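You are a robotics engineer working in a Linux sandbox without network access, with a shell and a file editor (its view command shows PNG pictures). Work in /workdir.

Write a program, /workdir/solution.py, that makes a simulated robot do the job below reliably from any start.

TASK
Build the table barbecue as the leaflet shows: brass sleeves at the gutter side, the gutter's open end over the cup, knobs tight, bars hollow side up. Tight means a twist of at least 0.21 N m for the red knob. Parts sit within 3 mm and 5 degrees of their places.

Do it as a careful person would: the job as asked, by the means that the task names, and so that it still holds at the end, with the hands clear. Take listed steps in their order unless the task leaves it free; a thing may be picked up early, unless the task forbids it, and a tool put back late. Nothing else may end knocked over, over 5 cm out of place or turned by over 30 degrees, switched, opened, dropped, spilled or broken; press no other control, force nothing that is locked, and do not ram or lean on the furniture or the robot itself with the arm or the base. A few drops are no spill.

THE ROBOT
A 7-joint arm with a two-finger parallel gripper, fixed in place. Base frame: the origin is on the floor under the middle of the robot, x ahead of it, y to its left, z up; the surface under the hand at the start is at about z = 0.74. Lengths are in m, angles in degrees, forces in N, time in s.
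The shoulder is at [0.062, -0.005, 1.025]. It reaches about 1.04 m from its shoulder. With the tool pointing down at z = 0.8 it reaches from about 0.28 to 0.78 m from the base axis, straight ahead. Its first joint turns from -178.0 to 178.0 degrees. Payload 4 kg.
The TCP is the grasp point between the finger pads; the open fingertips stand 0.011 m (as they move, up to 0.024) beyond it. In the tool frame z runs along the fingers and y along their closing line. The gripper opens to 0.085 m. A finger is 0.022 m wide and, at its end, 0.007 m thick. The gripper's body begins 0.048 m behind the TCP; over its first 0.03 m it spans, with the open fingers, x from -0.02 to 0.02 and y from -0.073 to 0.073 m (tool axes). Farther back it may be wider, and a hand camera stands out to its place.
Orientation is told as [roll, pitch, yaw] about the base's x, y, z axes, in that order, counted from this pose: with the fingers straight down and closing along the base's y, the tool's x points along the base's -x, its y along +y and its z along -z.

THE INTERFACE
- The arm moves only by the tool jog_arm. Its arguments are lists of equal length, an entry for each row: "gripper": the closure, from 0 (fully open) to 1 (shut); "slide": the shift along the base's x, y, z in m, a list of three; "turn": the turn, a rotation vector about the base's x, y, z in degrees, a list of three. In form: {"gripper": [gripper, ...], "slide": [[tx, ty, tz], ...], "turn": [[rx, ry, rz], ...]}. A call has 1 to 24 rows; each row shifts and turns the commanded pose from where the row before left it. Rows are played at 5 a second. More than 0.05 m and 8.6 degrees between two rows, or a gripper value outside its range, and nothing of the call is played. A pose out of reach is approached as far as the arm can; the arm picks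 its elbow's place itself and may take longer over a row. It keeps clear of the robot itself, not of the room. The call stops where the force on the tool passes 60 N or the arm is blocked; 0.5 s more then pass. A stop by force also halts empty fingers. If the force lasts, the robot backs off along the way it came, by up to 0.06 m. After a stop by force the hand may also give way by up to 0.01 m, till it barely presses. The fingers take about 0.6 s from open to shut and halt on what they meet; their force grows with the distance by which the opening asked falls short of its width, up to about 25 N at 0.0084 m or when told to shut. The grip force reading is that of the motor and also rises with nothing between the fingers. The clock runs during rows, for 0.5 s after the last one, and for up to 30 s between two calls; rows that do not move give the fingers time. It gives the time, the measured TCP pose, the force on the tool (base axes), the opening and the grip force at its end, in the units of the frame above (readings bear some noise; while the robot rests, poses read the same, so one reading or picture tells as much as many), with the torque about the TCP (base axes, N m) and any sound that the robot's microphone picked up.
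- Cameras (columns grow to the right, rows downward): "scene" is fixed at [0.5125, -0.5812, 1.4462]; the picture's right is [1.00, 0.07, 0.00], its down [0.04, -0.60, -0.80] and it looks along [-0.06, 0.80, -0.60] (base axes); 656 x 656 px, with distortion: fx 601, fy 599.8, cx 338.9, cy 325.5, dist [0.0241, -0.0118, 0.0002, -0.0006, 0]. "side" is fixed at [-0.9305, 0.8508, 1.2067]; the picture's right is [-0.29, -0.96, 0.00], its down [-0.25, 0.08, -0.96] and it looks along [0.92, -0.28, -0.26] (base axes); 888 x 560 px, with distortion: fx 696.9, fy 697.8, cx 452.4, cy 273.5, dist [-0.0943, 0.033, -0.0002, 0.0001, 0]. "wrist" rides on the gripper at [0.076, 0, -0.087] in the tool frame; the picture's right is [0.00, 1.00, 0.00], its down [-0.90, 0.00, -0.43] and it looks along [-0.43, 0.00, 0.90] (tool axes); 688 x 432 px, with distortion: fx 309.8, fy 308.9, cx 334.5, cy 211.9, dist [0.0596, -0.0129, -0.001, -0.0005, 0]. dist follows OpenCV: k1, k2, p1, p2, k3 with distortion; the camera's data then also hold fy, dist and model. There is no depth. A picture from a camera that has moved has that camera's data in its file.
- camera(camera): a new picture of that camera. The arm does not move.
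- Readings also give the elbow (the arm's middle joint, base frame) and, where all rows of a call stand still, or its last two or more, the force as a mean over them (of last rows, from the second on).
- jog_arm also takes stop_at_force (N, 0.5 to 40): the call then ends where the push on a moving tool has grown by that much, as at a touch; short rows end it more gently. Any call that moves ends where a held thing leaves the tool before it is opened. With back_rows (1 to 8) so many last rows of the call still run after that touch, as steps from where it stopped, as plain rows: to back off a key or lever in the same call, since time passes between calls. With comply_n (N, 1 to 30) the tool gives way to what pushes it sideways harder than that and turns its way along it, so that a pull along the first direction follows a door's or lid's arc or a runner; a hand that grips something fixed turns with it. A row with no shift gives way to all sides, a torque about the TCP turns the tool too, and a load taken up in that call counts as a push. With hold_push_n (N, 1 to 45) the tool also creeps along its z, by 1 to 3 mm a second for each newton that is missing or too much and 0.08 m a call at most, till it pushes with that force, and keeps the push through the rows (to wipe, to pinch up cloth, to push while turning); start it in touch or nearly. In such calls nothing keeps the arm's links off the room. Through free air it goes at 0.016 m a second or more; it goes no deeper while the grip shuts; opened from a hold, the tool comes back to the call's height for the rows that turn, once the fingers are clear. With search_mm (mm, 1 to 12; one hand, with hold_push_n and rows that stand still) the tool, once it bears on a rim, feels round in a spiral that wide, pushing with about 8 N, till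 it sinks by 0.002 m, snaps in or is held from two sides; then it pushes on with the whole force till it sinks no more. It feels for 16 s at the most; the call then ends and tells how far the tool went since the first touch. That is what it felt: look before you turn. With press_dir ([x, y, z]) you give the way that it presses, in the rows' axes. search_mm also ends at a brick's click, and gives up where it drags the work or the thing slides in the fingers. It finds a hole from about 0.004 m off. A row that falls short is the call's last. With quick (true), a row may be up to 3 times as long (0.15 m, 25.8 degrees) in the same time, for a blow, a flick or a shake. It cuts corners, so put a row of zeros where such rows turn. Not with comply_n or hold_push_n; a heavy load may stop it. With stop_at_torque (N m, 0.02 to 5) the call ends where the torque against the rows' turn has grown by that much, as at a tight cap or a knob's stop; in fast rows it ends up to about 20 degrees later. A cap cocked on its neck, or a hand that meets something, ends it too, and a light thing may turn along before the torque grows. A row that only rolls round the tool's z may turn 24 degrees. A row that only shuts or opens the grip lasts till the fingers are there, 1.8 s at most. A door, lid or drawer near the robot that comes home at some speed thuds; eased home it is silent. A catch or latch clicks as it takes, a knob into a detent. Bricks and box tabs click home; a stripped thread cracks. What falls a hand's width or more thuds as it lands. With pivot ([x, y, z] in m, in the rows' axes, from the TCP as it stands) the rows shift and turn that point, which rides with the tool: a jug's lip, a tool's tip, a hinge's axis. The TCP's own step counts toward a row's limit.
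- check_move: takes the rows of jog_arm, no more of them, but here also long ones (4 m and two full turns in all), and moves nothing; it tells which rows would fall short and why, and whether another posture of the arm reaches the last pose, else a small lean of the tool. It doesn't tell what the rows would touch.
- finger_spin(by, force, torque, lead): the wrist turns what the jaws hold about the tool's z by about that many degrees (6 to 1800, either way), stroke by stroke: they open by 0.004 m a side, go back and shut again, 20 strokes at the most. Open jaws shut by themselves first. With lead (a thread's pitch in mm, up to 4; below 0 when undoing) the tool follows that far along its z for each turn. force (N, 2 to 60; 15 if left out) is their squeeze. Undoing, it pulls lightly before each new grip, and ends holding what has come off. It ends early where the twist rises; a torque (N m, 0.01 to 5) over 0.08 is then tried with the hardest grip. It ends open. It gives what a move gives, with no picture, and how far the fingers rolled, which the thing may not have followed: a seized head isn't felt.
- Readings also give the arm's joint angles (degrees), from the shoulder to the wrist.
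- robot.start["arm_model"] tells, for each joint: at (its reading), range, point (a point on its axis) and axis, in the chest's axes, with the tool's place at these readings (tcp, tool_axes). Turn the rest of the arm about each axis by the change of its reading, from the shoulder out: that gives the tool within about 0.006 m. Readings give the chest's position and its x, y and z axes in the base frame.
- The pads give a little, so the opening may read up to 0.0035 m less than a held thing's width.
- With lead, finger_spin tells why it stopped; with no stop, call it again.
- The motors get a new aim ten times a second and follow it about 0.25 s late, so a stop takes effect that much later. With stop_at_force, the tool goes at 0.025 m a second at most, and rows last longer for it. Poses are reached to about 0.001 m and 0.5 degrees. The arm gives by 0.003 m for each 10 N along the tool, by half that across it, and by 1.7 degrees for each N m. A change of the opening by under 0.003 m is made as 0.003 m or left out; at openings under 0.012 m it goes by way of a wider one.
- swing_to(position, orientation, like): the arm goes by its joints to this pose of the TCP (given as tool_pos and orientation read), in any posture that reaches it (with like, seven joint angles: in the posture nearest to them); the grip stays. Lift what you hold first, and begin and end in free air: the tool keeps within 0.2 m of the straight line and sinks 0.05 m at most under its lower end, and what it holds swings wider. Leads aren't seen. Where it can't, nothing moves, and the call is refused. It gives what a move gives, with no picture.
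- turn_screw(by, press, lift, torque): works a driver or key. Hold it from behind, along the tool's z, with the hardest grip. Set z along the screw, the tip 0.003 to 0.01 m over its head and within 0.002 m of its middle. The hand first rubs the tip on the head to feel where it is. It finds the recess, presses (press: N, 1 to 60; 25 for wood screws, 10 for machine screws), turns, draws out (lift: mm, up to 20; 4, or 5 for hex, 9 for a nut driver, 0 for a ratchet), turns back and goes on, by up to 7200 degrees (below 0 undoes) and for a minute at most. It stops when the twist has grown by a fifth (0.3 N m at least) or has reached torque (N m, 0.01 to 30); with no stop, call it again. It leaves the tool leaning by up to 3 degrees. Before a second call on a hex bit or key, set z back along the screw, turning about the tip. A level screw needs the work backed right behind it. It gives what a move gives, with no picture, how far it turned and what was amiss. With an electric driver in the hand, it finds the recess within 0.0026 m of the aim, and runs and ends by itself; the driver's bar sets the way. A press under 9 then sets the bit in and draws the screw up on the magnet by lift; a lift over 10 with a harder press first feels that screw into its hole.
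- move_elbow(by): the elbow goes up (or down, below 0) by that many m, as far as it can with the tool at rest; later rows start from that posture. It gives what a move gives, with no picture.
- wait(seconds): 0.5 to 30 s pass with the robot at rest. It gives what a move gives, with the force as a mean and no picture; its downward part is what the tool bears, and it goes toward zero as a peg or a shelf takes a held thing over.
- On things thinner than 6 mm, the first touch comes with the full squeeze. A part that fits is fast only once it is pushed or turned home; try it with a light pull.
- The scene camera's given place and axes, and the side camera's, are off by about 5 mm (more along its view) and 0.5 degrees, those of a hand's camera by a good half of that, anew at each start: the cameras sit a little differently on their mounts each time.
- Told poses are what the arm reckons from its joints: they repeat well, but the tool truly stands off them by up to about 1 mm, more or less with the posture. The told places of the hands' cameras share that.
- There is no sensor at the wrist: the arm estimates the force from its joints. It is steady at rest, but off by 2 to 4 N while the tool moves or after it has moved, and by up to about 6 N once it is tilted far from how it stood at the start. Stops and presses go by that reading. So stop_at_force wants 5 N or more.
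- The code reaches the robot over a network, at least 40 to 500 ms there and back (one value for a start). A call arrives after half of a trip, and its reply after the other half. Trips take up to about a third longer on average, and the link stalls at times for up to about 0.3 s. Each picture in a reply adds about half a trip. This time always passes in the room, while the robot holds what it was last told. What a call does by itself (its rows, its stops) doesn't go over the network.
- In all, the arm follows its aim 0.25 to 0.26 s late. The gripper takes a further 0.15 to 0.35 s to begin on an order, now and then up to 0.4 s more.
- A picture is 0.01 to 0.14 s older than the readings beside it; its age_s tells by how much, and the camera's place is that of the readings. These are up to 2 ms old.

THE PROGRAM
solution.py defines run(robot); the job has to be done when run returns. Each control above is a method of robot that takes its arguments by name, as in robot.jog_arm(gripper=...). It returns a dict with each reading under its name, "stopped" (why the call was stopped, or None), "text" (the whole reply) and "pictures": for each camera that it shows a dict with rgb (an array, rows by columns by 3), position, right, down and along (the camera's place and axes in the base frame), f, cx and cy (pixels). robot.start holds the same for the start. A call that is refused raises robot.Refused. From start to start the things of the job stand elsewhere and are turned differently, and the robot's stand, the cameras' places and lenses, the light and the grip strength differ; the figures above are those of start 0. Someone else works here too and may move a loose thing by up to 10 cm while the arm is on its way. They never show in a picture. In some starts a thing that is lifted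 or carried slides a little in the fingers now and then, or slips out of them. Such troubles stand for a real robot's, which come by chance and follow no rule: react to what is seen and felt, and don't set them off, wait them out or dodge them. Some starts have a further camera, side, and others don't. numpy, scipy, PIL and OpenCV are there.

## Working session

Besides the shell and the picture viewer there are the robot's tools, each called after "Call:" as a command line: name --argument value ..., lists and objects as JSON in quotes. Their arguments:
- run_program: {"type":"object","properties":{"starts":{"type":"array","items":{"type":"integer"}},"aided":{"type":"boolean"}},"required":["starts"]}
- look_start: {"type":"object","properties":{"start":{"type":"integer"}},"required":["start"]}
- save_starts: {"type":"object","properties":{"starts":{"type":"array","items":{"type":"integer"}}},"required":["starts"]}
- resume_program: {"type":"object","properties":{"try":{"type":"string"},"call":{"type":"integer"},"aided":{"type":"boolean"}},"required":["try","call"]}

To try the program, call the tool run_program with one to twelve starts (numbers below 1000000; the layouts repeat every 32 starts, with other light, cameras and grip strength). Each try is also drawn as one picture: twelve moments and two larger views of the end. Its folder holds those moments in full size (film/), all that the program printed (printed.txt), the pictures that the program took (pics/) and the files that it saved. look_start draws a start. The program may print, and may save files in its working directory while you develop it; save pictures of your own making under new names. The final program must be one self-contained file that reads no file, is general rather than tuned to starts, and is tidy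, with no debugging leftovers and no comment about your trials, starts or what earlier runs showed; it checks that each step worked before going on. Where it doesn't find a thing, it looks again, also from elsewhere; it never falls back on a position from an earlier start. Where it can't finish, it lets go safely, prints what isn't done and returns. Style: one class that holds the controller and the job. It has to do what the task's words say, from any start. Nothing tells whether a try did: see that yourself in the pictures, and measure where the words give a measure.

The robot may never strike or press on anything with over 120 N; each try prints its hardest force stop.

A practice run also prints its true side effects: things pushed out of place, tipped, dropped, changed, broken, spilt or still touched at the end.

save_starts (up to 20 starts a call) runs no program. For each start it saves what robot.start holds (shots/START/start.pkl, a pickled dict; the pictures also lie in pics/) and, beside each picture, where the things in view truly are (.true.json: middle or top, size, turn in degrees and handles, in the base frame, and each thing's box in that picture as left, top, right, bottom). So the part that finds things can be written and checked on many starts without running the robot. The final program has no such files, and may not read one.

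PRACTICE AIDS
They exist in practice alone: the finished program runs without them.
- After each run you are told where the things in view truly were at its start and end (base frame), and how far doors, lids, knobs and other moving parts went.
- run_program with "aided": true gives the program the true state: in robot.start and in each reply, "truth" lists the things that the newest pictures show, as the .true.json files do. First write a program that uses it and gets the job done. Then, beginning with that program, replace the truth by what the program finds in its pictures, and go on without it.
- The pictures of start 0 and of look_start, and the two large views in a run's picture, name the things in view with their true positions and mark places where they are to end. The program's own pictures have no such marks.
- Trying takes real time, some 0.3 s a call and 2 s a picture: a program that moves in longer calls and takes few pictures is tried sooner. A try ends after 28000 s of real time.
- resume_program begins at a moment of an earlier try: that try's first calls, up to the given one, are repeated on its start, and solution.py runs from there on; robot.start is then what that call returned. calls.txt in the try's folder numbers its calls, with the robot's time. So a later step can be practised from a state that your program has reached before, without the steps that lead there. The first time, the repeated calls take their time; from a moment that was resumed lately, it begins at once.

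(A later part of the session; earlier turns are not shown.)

```bash
cd /workdir && cat src/60_plan.py
```

```text
    # ------------------------------------------------------------------ planning

    @staticmethod
    def grip_width(kind):
        return KINDS[kind].size[1] * MM

    def grip_pose(self, kind, pitch, cant=0.0):
        """The tool in a part's frame: the camera towards +x, the fingers pitched that way and canted about x."""
        width = self.grip_width(kind)
        height = max(KINDS[kind].tips * MM, (width / 2 + 0.0115) * abs(math.sin(cant)) + 1.5 * MM)
        height += 0.011 * math.sin(pitch)
        tips = self.pose([(self.shapes[kind].high[2] - height) / 2 * math.tan(pitch), 0, height],
                         turn=Rot.from_euler('x', cant).as_matrix())
        return tips @ self.hand_pose([0, 0, 0], math.pi, (0, -pitch, 0)) @ self.pose([0, 0, -self.tip_length(width)])

    def turnings(self, kind, T):
        """The poses at which a part looks as it does at T."""
        yaws = np.arange(0, 360, 15) if KINDS[kind].round else (0,) if kind == 'gutter' else (0, 180)
        return [T @ self.pose(yaw=yaw * DEG) for yaw in yaws]

    def strain(self, T, rise):
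        """How awkward a tool pose, and the one that lies rise (m) over it, are for the arm.

        It is inf out of reach, and where a grip has failed twice.
        """
        stretches = [self.stretch(T), self.stretch(self.shifted(T, rise * UP))]
        turn, failures = abs(self.wrist_turn(T)), sum(self.near(T, failed, 0.015, 12) for failed in self.failed_grips)
        if min(stretches) < STRETCH[0] or max(stretches) > STRETCH[1] or turn > WRIST_TURN or failures > 1:
            return math.inf
        inward = -T[:2, 2] @ (T[:2, 3] - self.shoulder[:2]) / np.linalg.norm(T[:2, 3] - self.shoulder[:2])
        if inward > 0.12 + max(0, 0.55 - max(stretches)) * 2.5:
            return math.inf
        return (max(0, max(stretches) - 0.69) / 0.03 + max(0, 0.32 - min(stretches)) / 0.06
                + 0.2 * (turn / WRIST_TURN) ** 2 + max(0, turn - 120 * DEG)
                + 0.6 * max(0, 1 - self.wrist_bend(T) / 0.35) + 0.7 * failures)

    def crowding(self, hand, T, things):
        """A cost for how near the hand at T comes to things; inf where it touches one, or the table.

        A hand that leans far may be under something, so its way up counts too.
        """
        if self.clearance(hand, T, []) < MM or self.clearance(hand, T, [self.leaflet], table=False) < 0.015:
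            return math.inf
        room = self.clearance(hand, T, things, table=False)
        if room > 0 and T[2, 2] > -math.cos(27 * DEG):
            room = min(room, *(self.clearance(hand, self.shifted(T, z * UP), things) for z in (0.02, 0.04, 0.06)))
        return max(0, 1 - room / 0.008) ** 2 if room > 0 else math.inf

    def best_hold(self, poses, grip, rise, things, opening):
        """Of poses of a part, the one that the hand can best hold with a grip: (cost, pose)."""
        hand, best = self.hand_shape(opening), (math.inf, None)
        for cost, T in sorted(((self.strain(T @ grip, rise), T) for T in poses), key=lambda entry: entry[0]):
            if cost >= best[0]:
                break
            best = min(best, (cost + self.crowding(hand, T @ grip, things), T), key=lambda entry: entry[0])
        return best

    def stroke(self, foot, grip, things):
        """The best clockwise stroke of the hand about an upright knob: its cost, first yaw and length (rad)."""
        hand, step = self.hand_shape(KNOB_ROOM), 10 * DEG
        yaws = self.bearing(foot) + np.arange(13, -14, -1) * step
        tools = [self.pose(foot, yaw) @ grip for yaw in yaws]
        free = [self.strain(T, 0.015) < 1.0 and self.crowding(hand, T, things) < math.inf for T in tools]
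        options = [((18 - n) / 9 + abs(k + n / 2 - 13) / 50, yaws[k], n * step)
                   for n in range(5, 19) for k in range(len(yaws) - n) if all(free[k:k + n + 1])]
        return min(options, default=(math.inf, 0.0, 0.0))

    def place_pose(self, kind, place):
        """A place of the leaflet, in the base's frame."""
        turn = Rot.from_euler('yz', [-BAR_SLOPE, math.pi / 2]) if kind == 'bar' else Rot.identity()
        return self.pose(np.array(place) * MM, turn=turn.as_matrix())

    def rolled(self, kind, T, roll):
        """A pose, tipped about its front lower edge by roll (rad) so that its top comes towards the gutter's side."""
        turn = Rot.from_rotvec(roll * self.base.pose[:3, 0]).as_matrix() @ T[:3, :3]
        return self.pose(T[:3, 3] + self.grip_width(kind) / 2 * math.sin(roll) * UP, turn=turn)

    def best_release(self, step, grip, things):
        """The best pose in which to bring a part to a step's place with a grip: (cost, pose, roll)."""
        place = self.base.pose @ step.local
        if step.kind == 'knob' and step.listed:
            cost, yaw, _ = self.stroke(place[:3, 3] + THREAD_LENGTH * UP, grip, things)
            return cost, self.pose(place[:3, 3], yaw), 0.0
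        best = (math.inf, None, 0.0)
        for roll in np.arange(MOST_ROLL.get(step.kind, 0) * step.listed + 1) * DEG:
            if roll / (3 * DEG) < best[0]:
                poses = [self.rolled(step.kind, T, roll) for T in self.turnings(step.kind, place)]
                cost, goal = self.best_hold(poses, grip, step.entry + 0.008, things, self.grip_width(step.kind) + 0.006)
                best = min(best, (cost + roll / (3 * DEG), goal, roll), key=lambda entry: entry[0])
        return best

    def takes(self, part, any_grip=False):
        """The ways to take an upright part, the best first.

        With any_grip, which does for putting it down elsewhere, a long part may be gripped at a cant, off its middle
        or by its top.
        """
        kind, things, width, takes = part.kind, self.things(but=part), self.grip_width(part.kind), []
        lifted = self.shifted(part.pose, 0.027 * UP)
        if self.rests_on_table(part) and self.clearance(self.shapes[kind], lifted, things) < -0.002:
            return []
        styles = [(0, 0, 0)]
        if any_grip and not KINDS[kind].round:
            styles = [(cant, 0, 0) for cant in (8, -8, 15, -15, 22, -22, 28, -28)]
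            styles += itertools.product((0,), SHIFTS[:3 if kind == 'brick' else 5], (0, 6))
        for (cant, shift, higher), way in itertools.product(styles, (0, math.pi) if kind == 'gutter' else (0,)):
            for pitch in range(0, 21 if higher else 46, 5):
                grip = self.pose(np.array([shift, 0, higher]) * MM, way) @ self.grip_pose(kind, pitch * DEG, cant * DEG)
                cost, source = self.best_hold(self.turnings(kind, part.pose), grip, 0.03, things, width + 0.008)
                if cost < math.inf:
                    cost += abs(pitch - KINDS[kind].pitch) / 40 + abs(cant) / 8 + abs(shift) / 35 + higher / 5
                    cost += self.wrist_bend(source @ grip) < 0.15
                    takes.append(Obj(cost=cost, part=part, grip=grip, span=width, width=width, deep=cant != 0,
                                     pitch=(pitch, cant, shift, higher),  # dev
                                     way_round=np.linalg.inv(part.pose) @ source, tipping=None))
        return sorted(takes, key=lambda take: take.cost)

    def plan(self, takes, step):
        """The best way to bring a part to a step's place with one of some takes, or None."""
        best = Obj(cost=math.inf)
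        for take in takes:
            if take.cost < best.cost:
                placing, goal, roll = self.best_release(step, take.grip, self.things(but=take.part))
                if take.cost + placing < best.cost:
                    best = Obj(**vars(take), step=step, roll=roll, goal=np.linalg.inv(self.base.pose) @ goal)
                    best.cost += placing
        return best if best.cost < math.inf else None

    def free_spots(self, part):
        """Steps that would put a part on a free piece of the table within easy reach, the nearest first."""
        kind, things = part.kind, self.things(but=part)
        frame = np.linalg.inv(self.base.pose) @ self.table.pose
        spots = [frame @ self.pose([x, y, 0], yaw * DEG)
                 for x in np.arange(-0.5, 0.51, 0.025) for y in np.arange(-0.3, 0.11, 0.025)
                 for yaw in ((0,) if KINDS[kind].round else range(0, 360 if kind == 'gutter' else 180, 30))]

        def effort(local):
            at, cramped = (self.base.pose @ local)[:3, 3], abs(local[0, 3]) < 0.23 and local[1, 3] > -0.19
            return (3 * abs(np.linalg.norm((at - self.shoulder)[:2]) - 0.52) + np.linalg.norm(at - part.pose[:3, 3])
                    + 0.3 * cramped)

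        for local in sorted(spots, key=effort):
            T = self.base.pose @ local
            if (self.on_table(self.apply(T, self.shapes[kind].skin), 0.025).all()
                    and self.clearance(self.shapes[kind], T, things, table=False) > 0.019):
                yield Obj(kind=kind, local=local, entry=0.002, listed=False)

    @staticmethod
    def ready(part, T, planner):
        """Whether a planner would find a plan if a part lay at pose T."""
        lying, part.pose = part.pose, T
        plan = planner()
        part.pose = lying
        return plan is not None

    def plan_halfway(self, part, step):
        """A plan that puts a part down where it can be gripped better for a step, or None."""
        takes = self.takes(part, any_grip=True)[:20]
        for spot in itertools.islice(self.free_spots(part), 30 * bool(takes)):
            plan = self.plan(takes, spot)
            if plan and self.ready(part, self.base.pose @ spot.local, lambda: self.plan(self.takes(part), step)):
                return plan
        return None

    def righting_grip(self, kind, tilts, side, lean, endwise):
        """The tool in a round part's frame, with the fingertips just clear of the table at two tilts, and its width.

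        At the last tilt the hand is pitched by lean (degrees); side (1 or -1) tells which way round it is.
        A part on its side can also be taken endwise.
        """
        shape, rests = self.shapes[kind], [self.resting(kind, tilt) for tilt in tilts]
        if endwise:
            width, middle = (shape.high - shape.low)[2], self.apply(rests[0], (shape.high + shape.low) / 2)
            tips = np.linalg.inv(rests[0]) @ self.hand_pose(middle, -side * math.pi / 2, (side * lean * DEG, 0, 0))
        else:
            width, pitch = self.grip_width(kind), (tilts[-1] + side * lean) * DEG
            tips = self.hand_pose(WAISTS[kind] * MM * UP, math.pi * (side > 0), (0, -pitch, 0))
        for rest in rests * 4:
            corner = rest @ tips
            tips = self.shifted(tips, (0.003 + 0.011 * abs(corner[2, 0]) - corner[2, 3]) * rest[2, :3])
        return tips @ self.pose([0, 0, -self.tip_length(width)]), width

    def plan_righting(self, part, relay=True):
        """A plan that turns a toppled round part up by 90 degrees at most, or lays it ready for that; or None."""
        kind, things, lying = part.kind, self.things(but=part), part.pose
        tilt = self.tilt_of(kind, lying)
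        turn = min(tilt, 90)
        sources = self.turnings(kind, lying) if tilt == 180 else [lying]
        if 'sleeve' in kind:
            sources.append(self.end_for_end(kind, lying))
        ways = [(tilt - turn, side, lean, False) for side in (1, -1) for lean in range(-35, 56, 10)
                if -35 <= lean - side * turn <= 55]
        ways += [(tilt, side, lean, endwise) for side in (1, -1) for lean in (0, 20, 40, 55)
                 for endwise in {False, tilt == 90} if relay]
        plans = []
        for new, side, lean, endwise in ways:
            grip, width = self.righting_grip(kind, (tilt, new), side, lean, endwise)
            cost, source = self.best_hold(sources, grip, 0.03, things, width + 0.008)
            cost += max(abs(lean), abs(lean - side * (tilt - new))) / 200 + 0.2 * endwise
            if cost < (math.inf if relay else 0.75):
                plans.append(Obj(cost=cost + 0.9 * (new == tilt), part=part, grip=grip, span=width, width=width,
                                 pitch=lean,  # dev
                                 deep=False, roll=0.0, tilt=new, way_round=np.linalg.inv(lying) @ source, tipping=None))
        for plan in sorted(plans, key=lambda plan: plan.cost):
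            for _, plan.step in zip(range(25), self.free_spots(part)):
                at = (self.base.pose @ plan.step.local)[:3, 3]
                yaws = self.bearing(at) + np.array([-105, -90, 90, 105] if plan.tilt % 180 else range(0, 360, 15)) * DEG
                goals = [self.pose(at, yaw) @ self.resting(kind, plan.tilt) for yaw in yaws]
                cost, goal = self.best_hold(goals, plan.grip, 0.03, things, plan.width + 0.006)
                if cost < 0.8 and (plan.tilt != tilt
                                   or self.ready(part, goal, lambda: self.plan_righting(part, relay=False))):
                    plan.goal = plan.step.local = np.linalg.inv(self.base.pose) @ goal
                    return plan
        return None

    def plan_rolling(self, part):
        """A plan that sets a toppled long part on its edge, so far towards upright that it falls that way; or None.

        The hand cannot cant far enough for a bar that is upside down; that one first tips in the level fingers.
        """
        kind, things, tilt = part.kind, self.things(but=part), self.tilt_of(part.kind, part.pose)
        if (kind, tilt) not in SIDE_GRIPS:
            return None
        (span, width, height), tipping = np.array(SIDE_GRIPS[kind, tilt][:3]) * MM, (kind, tilt) == ('bar', 180)
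        gripped, on_edge = (self.resting(kind, angle) for angle in SIDE_GRIPS[kind, tilt][3:])
        tipped = self.pose(BAR_LIP) @ self.nudge([0, 0, 0, 45 * DEG * tipping, 0, 0]) @ self.pose(-BAR_LIP)
        sources = [self.footing(kind, T) @ gripped for T in (part.pose, part.pose @ self.pose(yaw=math.pi))]
        spots = [spot for spot in itertools.islice(self.free_spots(part), 60)
                 if self.stretch(self.hand_pose((self.base.pose @ spot.local)[:3, 3], 0)) < STRETCH[1]]
        styles = itertools.product([0] if tipping else SHIFTS, np.arange(0, 46, 15) * DEG, (0, math.pi))
        for shift, pitch, way in sorted(styles, key=lambda style: abs(style[0]) / 50 + style[1] / (20 * DEG)):
            z = max(height + 0.008 * math.sin(pitch), 0.0012 + 0.011 * math.sin(pitch))
            tips = self.hand_pose([shift * MM, 0, z], math.pi, (0, -pitch, 0))
            grip = np.linalg.inv(gripped) @ self.pose(yaw=way) @ tips @ self.pose([0, 0, -self.tip_length(width)])
            cost, source = self.best_hold(sources, grip, 0.03, things, span + 0.008)
            if cost == math.inf:
                continue
            last = tipped @ grip
            lowest = min(self.apply(on_edge @ last, self.hand_shape(width + 0.006).skin)[:, 2].min(),
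                         self.apply(on_edge, self.shapes[kind].skin)[:, 2].min() + 0.002)
            goals = [(T @ self.shifted(on_edge, (0.0012 - lowest) * UP), spot)
                     for spot in spots for T in self.turnings(kind, self.base.pose @ spot.local)]
            for goal, spot in sorted(goals, key=lambda entry: abs(self.stretch(entry[0] @ last) - 0.55)):
                level = self.shifted(goal @ self.nudge([0, 0, 0, -43 * DEG, 0, 0]), 0.055 * UP)
                if (all(self.best_hold([T], last, 0.03, things, width + 0.006)[0] < 0.8
                        for T in [goal] + [level] * tipping)
                        and self.crowding(self.hand_shape(width + 0.024), self.drawn_out(goal @ last), things) < 0.5):
                    spot.local = np.linalg.inv(self.base.pose) @ goal
                    return Obj(part=part, step=spot, goal=spot.local, grip=grip, span=span, width=width, roll=0.0,
                               pitch=round(pitch / DEG), cost=0.0,  # dev
                               deep=height < 0.002, way_round=np.linalg.inv(part.pose) @ source,
                               tipping=tipping and Obj(tool=level @ last, grip=last))
        return None

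    def drawn_out(self, T):
        """Where the canted hand ends that has let a part go on its edge at tool pose T."""
        return self.shifted(T, 0.012 * abs(T[2, 1]) * UP - 0.025 * T[:3, 2] * (1, 1, 0))

    def plan_push(self, part, frame, line, end):
        """A plan that leads one pad of the open hand along a line (m, in a level frame), pushing towards y; or None.

        The hand is canted, so that the other finger stays high. The part is to come to rest at the pose end.
        """
        hand, things, plans = self.hand_shape(FULL_OPENING), self.things(but=part), []
        for cant, side, pitch in itertools.product((25, 40), (1, -1), (0, 20, -20, 40, -40)):
            tip = (self.pose(turn=Rot.from_euler('x', cant * DEG).as_matrix())
                   @ self.hand_pose([0, 0, 0], math.pi * (side < 0), (0, pitch * DEG, 0))
                   @ self.pose([0, side * FULL_OPENING / 2, -self.tip_length(FULL_OPENING)]))
            lowest = 0.002 - self.apply(tip, hand.skin)[:, 2].min()
            tools = [frame @ self.pose([x, y, max(z, lowest)]) @ tip for x, y, z in line]
            cost = max(self.strain(T, 0.03) for T in tools) + (cant + abs(pitch)) / 50
            cost += 200 * max(lowest - line[0][2], 0)
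            if cost < math.inf and self.clearance(hand, tools[0], [part], table=False) > MM:
                cost += max(self.crowding(hand, T, things) for T in tools)
                plans.append(Obj(cost=cost, part=part, grip=None, width=FULL_OPENING, end=end,
                                 tools=np.linalg.inv(part.pose) @ tools))
        return min((plan for plan in plans if plan.cost < 4), key=lambda plan: plan.cost, default=None)

    def plan_drag(self, part, frame, way, end):
        """Like plan_push, for a small part with no room behind it: the shut fingertips drag it by its top."""
        hand, things, plans = self.hand_shape(0.0), self.things(but=part), []
        top = self.apply(part.pose, self.shapes[part.kind].skin)[:, 2].max() - TABLE
        for yaw, ahead, aside in itertools.product(range(0, 360, 90), (0, 15, 30), (0, 20, -20)):
            tip = self.hand_pose([0, 0, 0], yaw * DEG, (-ahead * DEG, aside * DEG, 0))
            skin = self.apply(tip, hand.skin)
            tip[:3, 3] = -skin[skin[:, 2] < skin[:, 2].min() + MM].mean(0)
            tools = [frame @ self.pose([0, y, top]) @ tip for y in np.linspace(-0.002, way, 4)]
            cost = 1 + max(self.strain(T, 0.03) for T in tools) + (ahead + abs(aside)) / 30
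            if cost + self.crowding(hand, tools[0], things) < math.inf:
                cost += max(self.crowding(hand, T, things) for T in tools)
                plans.append(Obj(cost=cost, part=part, grip=None, width=0.0, end=end,
                                 tools=np.linalg.inv(part.pose) @ tools))
        return min((plan for plan in plans if plan.cost < 5), key=lambda plan: plan.cost, default=None)

    def plan_shove(self, part, step):
        """A plan that shoves a hemmed-in part along the table to where the hand can deal with it, or None."""
        kind, shape, things = part.kind, self.shapes[part.kind], self.things(but=part)
        any_way = KINDS[kind].round and self.tilt_of(kind, part.pose) % 180 == 0
        room, plans = min(self.clearance(shape, part.pose, things, table=False), 0.002) - 0.002, []
        for yaw in range(90, 450, 30 if any_way else 180):
            frame = self.footing(kind, part.pose) @ self.pose(yaw=yaw * DEG)
            back = self.apply(np.linalg.inv(frame) @ part.pose, shape.skin)[:, 1].min()
            for way in np.arange(1, 18) * 0.01:
                end = self.shifted(part.pose, way * frame[:3, 1])
                if (self.clearance(shape, end, things, table=False) < room
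                        or not self.on_table(self.apply(end, shape.skin)).all() or not self.on_table(end[:3, 3], 0.04)):
                    break
                if round(way / 0.01) % 4 == 1 and way > 0.02:
                    marks = *np.linspace(-0.006, way, 2 + round(way / 0.02)), way - 0.004
                    line = [(0, back + y, 0.006 if KINDS[kind].round else 0.009) for y in marks]
                    plans += filter(None, [self.plan_push(part, frame, line, end)
                                           or kind in DRAGGED and self.plan_drag(part, frame, way, end)])
        plans.sort(key=lambda plan: plan.cost + 5 * np.linalg.norm((plan.end - part.pose)[:3, 3]))
        return first(plan for plan in plans[:12] if self.ready(part, plan.end, lambda: self.plan_for([part], step)))

    def plan_for(self, parts, step):
        """The plan that brings one of some parts nearer to a step. Fallen parts come first; one grip beats two."""
        def cost(plan):
            return plan.cost + 3 * np.linalg.norm((self.base.pose @ step.local - plan.part.pose)[:3, 3])

        righting = self.plan_righting if KINDS[step.kind].round else self.plan_rolling
        plan = first(righting(part) for part in parts if self.tilt_of(part.kind, part.pose))
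        upright = [part for part in parts if not self.tilt_of(part.kind, part.pose)]
        for group in ([part for part in upright if not self.rests_on_table(part)], upright):
            plans = (self.plan(self.takes(part), step) for part in group)
            plan = plan or min(filter(None, plans), key=cost, default=None)
            plan = plan or first(self.plan_halfway(part, step) for part in group)
        return plan

    def choose(self, step):
        """The next plan for a step, or None."""
        loose = [part for part in self.parts if part.kind == step.kind and part.place is None]
        return (self.plan_for(loose, step)
                or first(self.plan_shove(part, step) for part in loose if self.rests_on_table(part)))
```

```bash
cd /workdir && cat src/70_handle.py src/80_knobs.py
```

```text
    # ------------------------------------------------------------------ taking and placing

    def recheck(self, part, view, slack, slide=0.0):
        """Fits a part anew where it was last seen. Returns the share of its edges that show, or 0 if it is gone."""
        others = self.things(but=part)
        standing = KINDS[part.kind].round and not self.tilt_of(part.kind, part.pose) and not self.held
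        fit = self.fit_lying(part.kind, part.pose, [view], others, slack, (8, 5, 3, 2, 1.5), slide)
        ends = self.ends_match(part.kind, fit.pose, [view], others) if slide and not KINDS[part.kind].round else 0.0
        self.log('  recheck', fit.share, fit.seen, self.show(fit.pose, part.pose), ends)  # dev
        if fit.share < (0.48 if standing else 0.36) or fit.seen < 40 or ends < -4:
            return 0.0
        part.pose = fit.pose
        return fit.share

    def holding(self):
        return self.held is not None and abs(self.width - self.held.width) < 0.005

    def take(self, plan):
        """Grips a part as planned and lifts it. True if it is in the hand."""
        part, width = plan.part, plan.width

        def tool_for(rise):
            return self.shifted(part.pose @ plan.way_round @ plan.grip, rise * UP)

        self.closure = 0.0
        share = self.travel(self.within_reach(tool_for(0.11))) and self.recheck(part, self.look(), 0.004, 0.012)
        if not share:
            return False
        self.set_opening(plan.span + 0.008)
        rise = (self.apply(part.pose, self.shapes[part.kind].skin)[:, 2].max() + 0.007
                - self.apply(tool_for(0), self.hand_shape(width).skin)[:, 2].min())
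        if self.move(tool_for(rise), pace=0.025) or self.recheck(part, self.look(), 0.002) <= max(share - 0.22, 0):
            return False
        self.settle(tool_for(rise), 0.6 * MM)
        gap = self.lower(tool_for(0), 0.003 * plan.deep)
        self.log('  down', gap / MM, self.show(self.tool, tool_for(0)), self.state['force'])  # dev
        if gap > 0.003:
            return False
        self.set_opening(width - 0.012)
        self.log('  shut', self.width / MM, self.state['gripper_force'], self.state['force'])  # dev
        part.pose = part.pose @ plan.way_round
        grip = np.linalg.inv(plan.grip)
        self.held = Obj(part=part, grip=grip, width=width, pushed=False, lost_at=None)
        if not self.holding():
            return False
        if KINDS[part.kind].round:
            self.recheck(part, self.look(), 0.002)
        grip[::2, 3] = (np.linalg.inv(self.tool) @ part.pose)[::2, 3]
        if self.rests_on_table(part):
            stop = self.rise(0.02, pace=0.01)
        else:
            stop = self.rise(0.04, pace=0.012, stop_at_force=14)
        self.log('  lifted', stop, self.width / MM, self.state['force'], self.state['ft_torque'])  # dev
        if plan.tipping and self.holding() and self.travel(plan.tipping.tool):
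            self.set_opening(width + 0.005)
            self.set_opening(width - 0.015)
            self.log('NOTE tipped', self.width / MM)  # dev
            self.held.grip, self.held.width = np.linalg.inv(plan.tipping.grip), width - 0.002
        return not stop and self.holding()

    def push(self, plan):
        """Pushes or drags a part as planned. Returns the pose at which it should now be."""
        part, self.closure = plan.part, 0.0
        over = self.within_reach(self.shifted(part.pose @ plan.tools[0], 0.09 * UP))
        if not (self.travel(over) and self.recheck(part, self.look(), 0.004)):
            return part.pose
        tools = part.pose @ plan.tools
        near = self.shifted(tools[0], 0.03 * UP)
        self.set_opening(plan.width)
        pushed = not self.move(near, pace=0.025) and self.settle(near, 0.6 * MM) and self.lower(tools[0], 0.0) < 0.003
        if pushed:
            offset = (self.aim - self.tool)[:3, 3] * (1, 1, 0) + (self.aim - tools[0])[2, 3] * UP
            if not plan.width:
                self.bear()
            manner = dict(stop_at_force=12) if plan.width else BEARING
            self.move(*[self.shifted(T, offset) for T in tools[1:]], pace=0.004, **manner)
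            self.aim = self.tool.copy()
            self.log('NOTE pushed', self.state['stopped'], self.show(self.tool, tools[-1]), self.state['force'])  # dev
        self.rise(0.06, pace=0.015)
        return plan.end if pushed else part.pose

    def lower(self, goal, past):
        """Goes straight down till the tool is past (m) under a goal, or bears. Returns its height over the goal."""
        for _ in range(4):
            height = self.tool[2, 3]
            if height - goal[2, 3] < 0.5 * MM - past:
                break
            stop = self.move(self.shifted(self.aim, (goal[2, 3] - past - height) * UP), pace=0.003, stop_at_force=8)
            if not stop or self.tool[2, 3] > height - 0.7 * MM or self.tool[2, 3] < goal[2, 3] + MM:
                break
        return self.tool[2, 3] - goal[2, 3]

    def see_held(self, view):
        """Checks how the part sits in the hand, and follows a slide. False if it is gone."""
        if not self.holding():
            return False
        kind, T = self.held.part.kind, view.tool @ self.held.grip
        sunk = 0.001 * np.array([0.1, 0.5, 4, 5, 5, 0] if KINDS[kind].round else [2, 0.4, 2, 5, 40, 4])
        reaches = (10, 6, 4, 3, 2)
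        fit = max((self.fit_part(kind, self.shifted(T, -drop * UP), [view], sunk, (), reaches, 0.008)
                   for drop in (0, 0.004, 0.008)), key=lambda fit: fit.share)
        if KINDS[kind].round and self.held.pushed:
            pushed = self.fit_part(kind, fit.pose, [view], [0.002, 0.001, 0.002, 0.05, 0.1, 0], (), reaches)
            fit = pushed if pushed.share > fit.share + 0.12 else fit
        before, after = (self.project(view, self.apply(P, fit.local)) for P in (T, fit.pose))
        moved = np.linalg.norm(after - before, axis=1).mean() if fit.seen else 0.0
        self.log('  held', fit.share, fit.seen, self.show(fit.pose, T), 'px', moved, '' if KINDS[kind].round else self.ends_match(kind, fit.pose, [view]))  # dev
        if fit.share > 0.35 and (self.held.pushed or (fit.pose - T)[2, 3] < 0.0025):
            seen = fit.pose if moved > 2.5 else self.shifted(T, min((fit.pose - T)[2, 3], 0.0) * UP)
            self.held.grip = np.linalg.inv(view.tool) @ seen
        return True

    def see_base(self, views, known):
        """The base's pose as it shows from here; None if it is not near its known one."""
        others = [part for part in self.parts if not (self.held and part is self.held.part)]
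        if self.held:
            others.append(Obj(kind=self.held.part.kind, pose=views[-1].tool @ self.held.grip))
        free = [0.001, 0.001, 0.0005, 0.0005, 0.0005, 0.001]
        fit = self.fit(self.shapes['base'], known, views, free, others, (6, 4, 3, 2))
        self.log('  base', fit.share, fit.seen, self.show(fit.pose))  # dev
        return fit.pose if fit.share > 0.28 or fit.seen < 100 else None

    def tool_at(self, plan, base, rise):
        """The tool pose that has the held part rise (m) over its planned goal."""
        return self.shifted(base @ plan.goal, rise * UP) @ np.linalg.inv(self.held.grip)

    def bring(self, plan):
        """Carries the held part to just over its place. Returns the base's pose as seen there, or None."""
        step, base = plan.step, self.base.pose
        over = self.within_reach(self.tool_at(plan, base, step.entry + 0.02))
        arrived = self.travel(over)
        if arrived and step.kind == 'knob' and step.listed and self.state['joint angles'][5] < 0:
            self.straighten()
            arrived = self.travel(over)
        if not arrived:
            return None
        for rise, tolerance in ((0.008, 1.0), (0.004, 0.3 * MM)):
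            view = self.look()
            if not self.see_held(view):
                return None
            base = self.see_base([view], self.grounded(base)) if step.listed else base
            if base is None:
                self.log('NOTE bring no base')  # dev
                return None
            if not self.settle(self.tool_at(plan, base, step.entry + rise), tolerance, stop_at_force=15):
                self.log('NOTE bring', self.state['stopped'])  # dev
                return None
        self.log('  over', self.show(self.tool @ self.held.grip, base @ plan.goal), self.state['force'])  # dev
        return self.grounded(base)

    def bear(self, **options):
        """Lets the hand sink till it bears; with search_mm it feels round for a held part's post."""
        self.play([self.aim] * 3, **BEARING, **options)
        self.log('  felt' if options else '  borne', self.state['force'], self.state['stopped'], [t for t in self.state['text'].split('\n') if 'went' in t])  # dev
        self.aim = self.tool.copy()

    def set_in(self, plan, base):
        """Sets the held part down from over its place. True if it went in."""
        step, rest, past = plan.step, 0.0, 0.0025
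        if step.kind == 'knob' and step.listed:
            rest, past = THREAD_LENGTH - 0.0008, 0.0017
        elif step.kind == 'rail' and plan.roll > 5 * DEG:
            # A tipped rail would bind farther down the posts; let go here, it rights itself and slides down.
            tip = plan.roll
            rest, past = step.entry - ((9.3 * math.cos(tip) - 7.6) / math.sin(tip) + 9 * math.sin(tip)) * MM, 0.0

        def gap():
            self.log('  set', (self.tool - self.tool_at(plan, base, rest))[2, 3] / MM, self.show(self.tool @ self.held.grip, base @ plan.goal), self.state['force'], self.state['stopped'])  # dev
            return (self.tool - self.tool_at(plan, base, rest))[2, 3]

        self.lower(self.tool_at(plan, base, rest), past)
        self.held.pushed = gap() > 0.0018 and step.listed
        if not (self.held.pushed and self.see_held(self.look())):
            return self.holding()
        self.bear()
        if step.kind in ON_POSTS and gap() > max(0.0018, step.entry - rest - 0.006):
            self.bear(search_mm=3.5)
        if gap() > 0.006:
            self.lower(self.tool_at(plan, base, rest), past)
            if gap() > 0.0028:
                self.bear()
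        return self.holding() and gap() < 0.0028

    def put(self, plan):
        """Brings the held part to its place and sets it in. True if it went in."""
        for _ in range(3):
            base = self.bring(plan)
            if base is None:
                return False
            if self.set_in(plan, base):
                return True
            if not self.holding():
                return False
            self.move(self.tool_at(plan, base, plan.step.entry + 0.012), pace=0.01)
        return False

    def put_aside(self):
        """Puts the held part down on a free piece of the table. True if it stands there."""
        part, grip = self.held.part, np.linalg.inv(self.held.grip)
        for _, spot in zip(range(60), self.free_spots(part)):
            cost, goal, _ = self.best_release(spot, grip, self.things(but=part))
            if cost < math.inf:
                part.pose = goal
                return self.put(Obj(step=spot, roll=0.0, goal=np.linalg.inv(self.base.pose) @ goal))
        return False

    def let_go(self, spare=0.006):
        """Opens a little, and draws the hand up and away."""
        if self.held:
            self.set_opening(min(max(self.width, self.held.width) + spare, FULL_OPENING))
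        self.held = None
        self.rise(0.035, pace=0.015)
        self.rise(0.065)
        self.set_opening(FULL_OPENING)

    def let_fall(self):
        """Lets go of a part that stands on its edge, drawing the lower finger out level from under it."""
        end = self.drawn_out(self.aim)
        for spare in np.arange(1, 7) * 0.004:
            self.set_opening(self.held.width + spare)
            self.rise(0.002 * abs(end[2, 1]))
        self.held = None
        self.move(end, pace=0.005)
        self.let_go()
        self.straighten()

    def misfit(self, part, local, views):
        """How far a part is from a pose of the base's frame, as a share of what is allowed; inf if it does not show."""
        base, others = self.see_base(views, self.base.pose), self.things(but=part)
        if base is None:
            return math.inf
        want = base @ local
        fit = self.fit_part(part.kind, want, views, [0.002, 0.002, 0.001, 0.02, 0.01, 0.01], others, slide=0.01)
        self.log('  placed', fit.share, fit.seen, self.show(fit.pose, want), '' if KINDS[part.kind].round else self.ends_match(part.kind, fit.pose, views, others))  # dev
        if fit.share < 0.42 or fit.seen < 30:
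            return math.inf
        part.pose = fit.pose
        if part.kind == 'gutter' and self.angle_between(self.gutter_way(fit.pose, views, others), fit.pose) > 90:
            part.pose = fit.pose @ self.pose(yaw=math.pi)
        return max(np.linalg.norm((part.pose - want)[:3, 3]) / (3 * MM), self.angle_between(part.pose, want) / 5)

    def inspect(self, part, local):
        """Like misfit; where one picture leaves doubt, it looks from three sides."""
        part.pose = self.base.pose @ local
        misfit = self.misfit(part, local, [self.look()])
        if misfit > 0.6:
            part.pose = self.base.pose @ local
            views = self.views_of(part.pose[:3, 3])
            self.follow_base(views)
            misfit = self.misfit(part, local, views)
        return misfit

    # ------------------------------------------------------------------ knobs

    def turn_about(self, foot, angle, sink=0.0):
        """Turns the hand clockwise about the upright through a point, sinking by sink (m); the grip moves first.

        Returns how far (rad) it came.
        """
        n, start = max(1, math.ceil(abs(angle) / (8.4 * DEG))), self.tool
        about = self.pose(foot + (self.aim - self.tool)[:3, 3])
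        local = np.linalg.inv(about) @ self.aim
        stop = self.play([about @ self.pose(-t * sink * UP, -t * angle) @ local for t in np.arange(n + 1) / n])
        return angle + wrap(self.yaw_of(start @ np.linalg.inv(self.tool)) - angle) if stop else angle

    def start_thread(self, plan):
        """Gives the held knob its first stroke. Returns how far (rad) it has yet to go."""
        seat = (self.base.pose @ plan.goal)[:3, 3]
        _, _, length = self.stroke(seat + THREAD_LENGTH * UP, plan.grip, self.things(but=plan.part))
        length = self.turn_about((self.tool @ self.held.grip)[:3, 3], length, THREAD_LEAD * length + 0.5 * MM)
        self.log('  first stroke', length / DEG, self.show(self.tool @ self.held.grip, self.base.pose @ plan.step.local), self.state['force'], self.state['stopped'])  # dev
        return THREAD_LENGTH / THREAD_LEAD - length

    def see_knob(self, part, seat):
        """Fits a knob on its post, with its height over the seat; None if it does not show."""
        view, free, others = self.look(), [0.001, 0.001, 0.002, 0.005, 0.005], self.things(but=part)
        fit = max((self.fit_part('knob', self.pose(seat + z * UP), [view], free, others) for z in (0, 0.004, 0.008)),
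                  key=lambda fit: fit.share)
        fit.height = fit.pose[2, 3] - seat[2]
        self.log('  knob', fit.share, self.show(fit.pose, self.pose(seat)), 'ridge %.1f' % (fit.ridge % RIDGE / DEG))  # dev
        return fit if fit.share > 0.33 else None

    def try_knob(self, seat, squeeze, ridges):
        """Turns the fingers over some of a knob's ridges, then on in steps. Returns the twist and the grip force."""
        self.closure = 1 - squeeze / FULL_OPENING
        self.turn_about(seat, ridges * RIDGE)
        twists, forces = [], []
        for _ in range(7):
            self.turn_about(seat, RIDGE / 5)
            twists.append(self.state['ft_torque'][2])
            forces.append(self.state['gripper_force'])
        self.set_opening(KNOB_ROOM)
        self.log('    twist', '%.2f' % (max(twists) - self.state['ft_torque'][2]), self.state['ft_torque'][2], np.round(twists, 2), squeeze / MM, np.round(forces), np.round(self.state['joint angles']))  # dev
        return max(twists) - self.state['ft_torque'][2], np.mean(forces)

    def tighten(self, part, step, left):
        """Screws a started knob home by about left (rad). True if it stays still under a twist over the one asked.

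        The squeeze is kept moderate, so that the fingers ride over the ridges before the thread takes harm.
        """
        things, seat = self.things(but=part), (self.base.pose @ step.local)[:3, 3]
        seat[:2] = (seat[:2] + part.pose[:2, 3]) / 2
        grips = [self.grip_pose('knob', pitch * DEG) for pitch in range(0, 46, 5)]
        (cost, start, room), grip = min(((self.stroke(seat, grip, things), grip) for grip in grips),
                                        key=lambda entry: entry[0][0])

        def foot():
            return seat + max(left, 0) * THREAD_LEAD * UP

        self.straighten()
        self.closure = 1 - KNOB_ROOM / FULL_OPENING
        if cost == math.inf or not self.travel(self.within_reach(self.pose(foot() + 0.025 * UP, start) @ grip)):
            return False
        squeeze, force, ridge, twists = 0.0215, KNOB_GRIP, None, []
        for _ in range(2 * int(left / room) + 24):
            self.settle(self.pose(foot(), start) @ grip, 0.8 * MM)
            if left > 0:
                angle = min(room, left + RIDGE)
                self.closure = 1 - squeeze / FULL_OPENING
                left -= self.turn_about(foot(), angle, THREAD_LEAD * min(angle, left))
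                self.log('    stroke %.0f w %.1f' % (angle / DEG, self.width / MM), self.show(self.tool @ np.linalg.inv(grip), self.pose(foot())), self.state['force'], self.state['ft_torque'], '%.0f' % (left / DEG), self.state['stopped'])  # dev
                force += 0.3 * (self.state['gripper_force'] - force)
            else:
                seen = self.see_knob(part, seat)
                if seen is None or seen.height > 0.007:
                    return False
                if seen.height > 0.003:
                    left, ridge = (seen.height - MM) / THREAD_LEAD, None
                    continue
                if ridge is None or abs(wrap((seen.ridge - ridge) * 12)) > 12 * 4 * DEG:
                    twists = []
                elif len(twists) > 1 and np.mean(twists) > 1.25 * TIGHT or len(twists) > 4:
                    return np.mean(twists) > TIGHT
                ridge, lost = seen.ridge, (start - seen.ridge) % RIDGE
                self.turn_about(seat, lost)
                wanted = KNOB_GRIP + 2.5 * max(len(twists) - 1, 0)
                squeeze = max(squeeze + 0.18 * MM * (force - wanted), 0.016)
                twist, force = self.try_knob(seat, squeeze, 2 if room - lost > 3.4 * RIDGE else 1)
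                twists.append(twist)
            self.closure = 1 - KNOB_ROOM / FULL_OPENING
            self.turn_about(foot(), wrap(self.yaw_of(self.tool @ np.linalg.inv(grip)) - start + room / 2) - room / 2)
        return False
```

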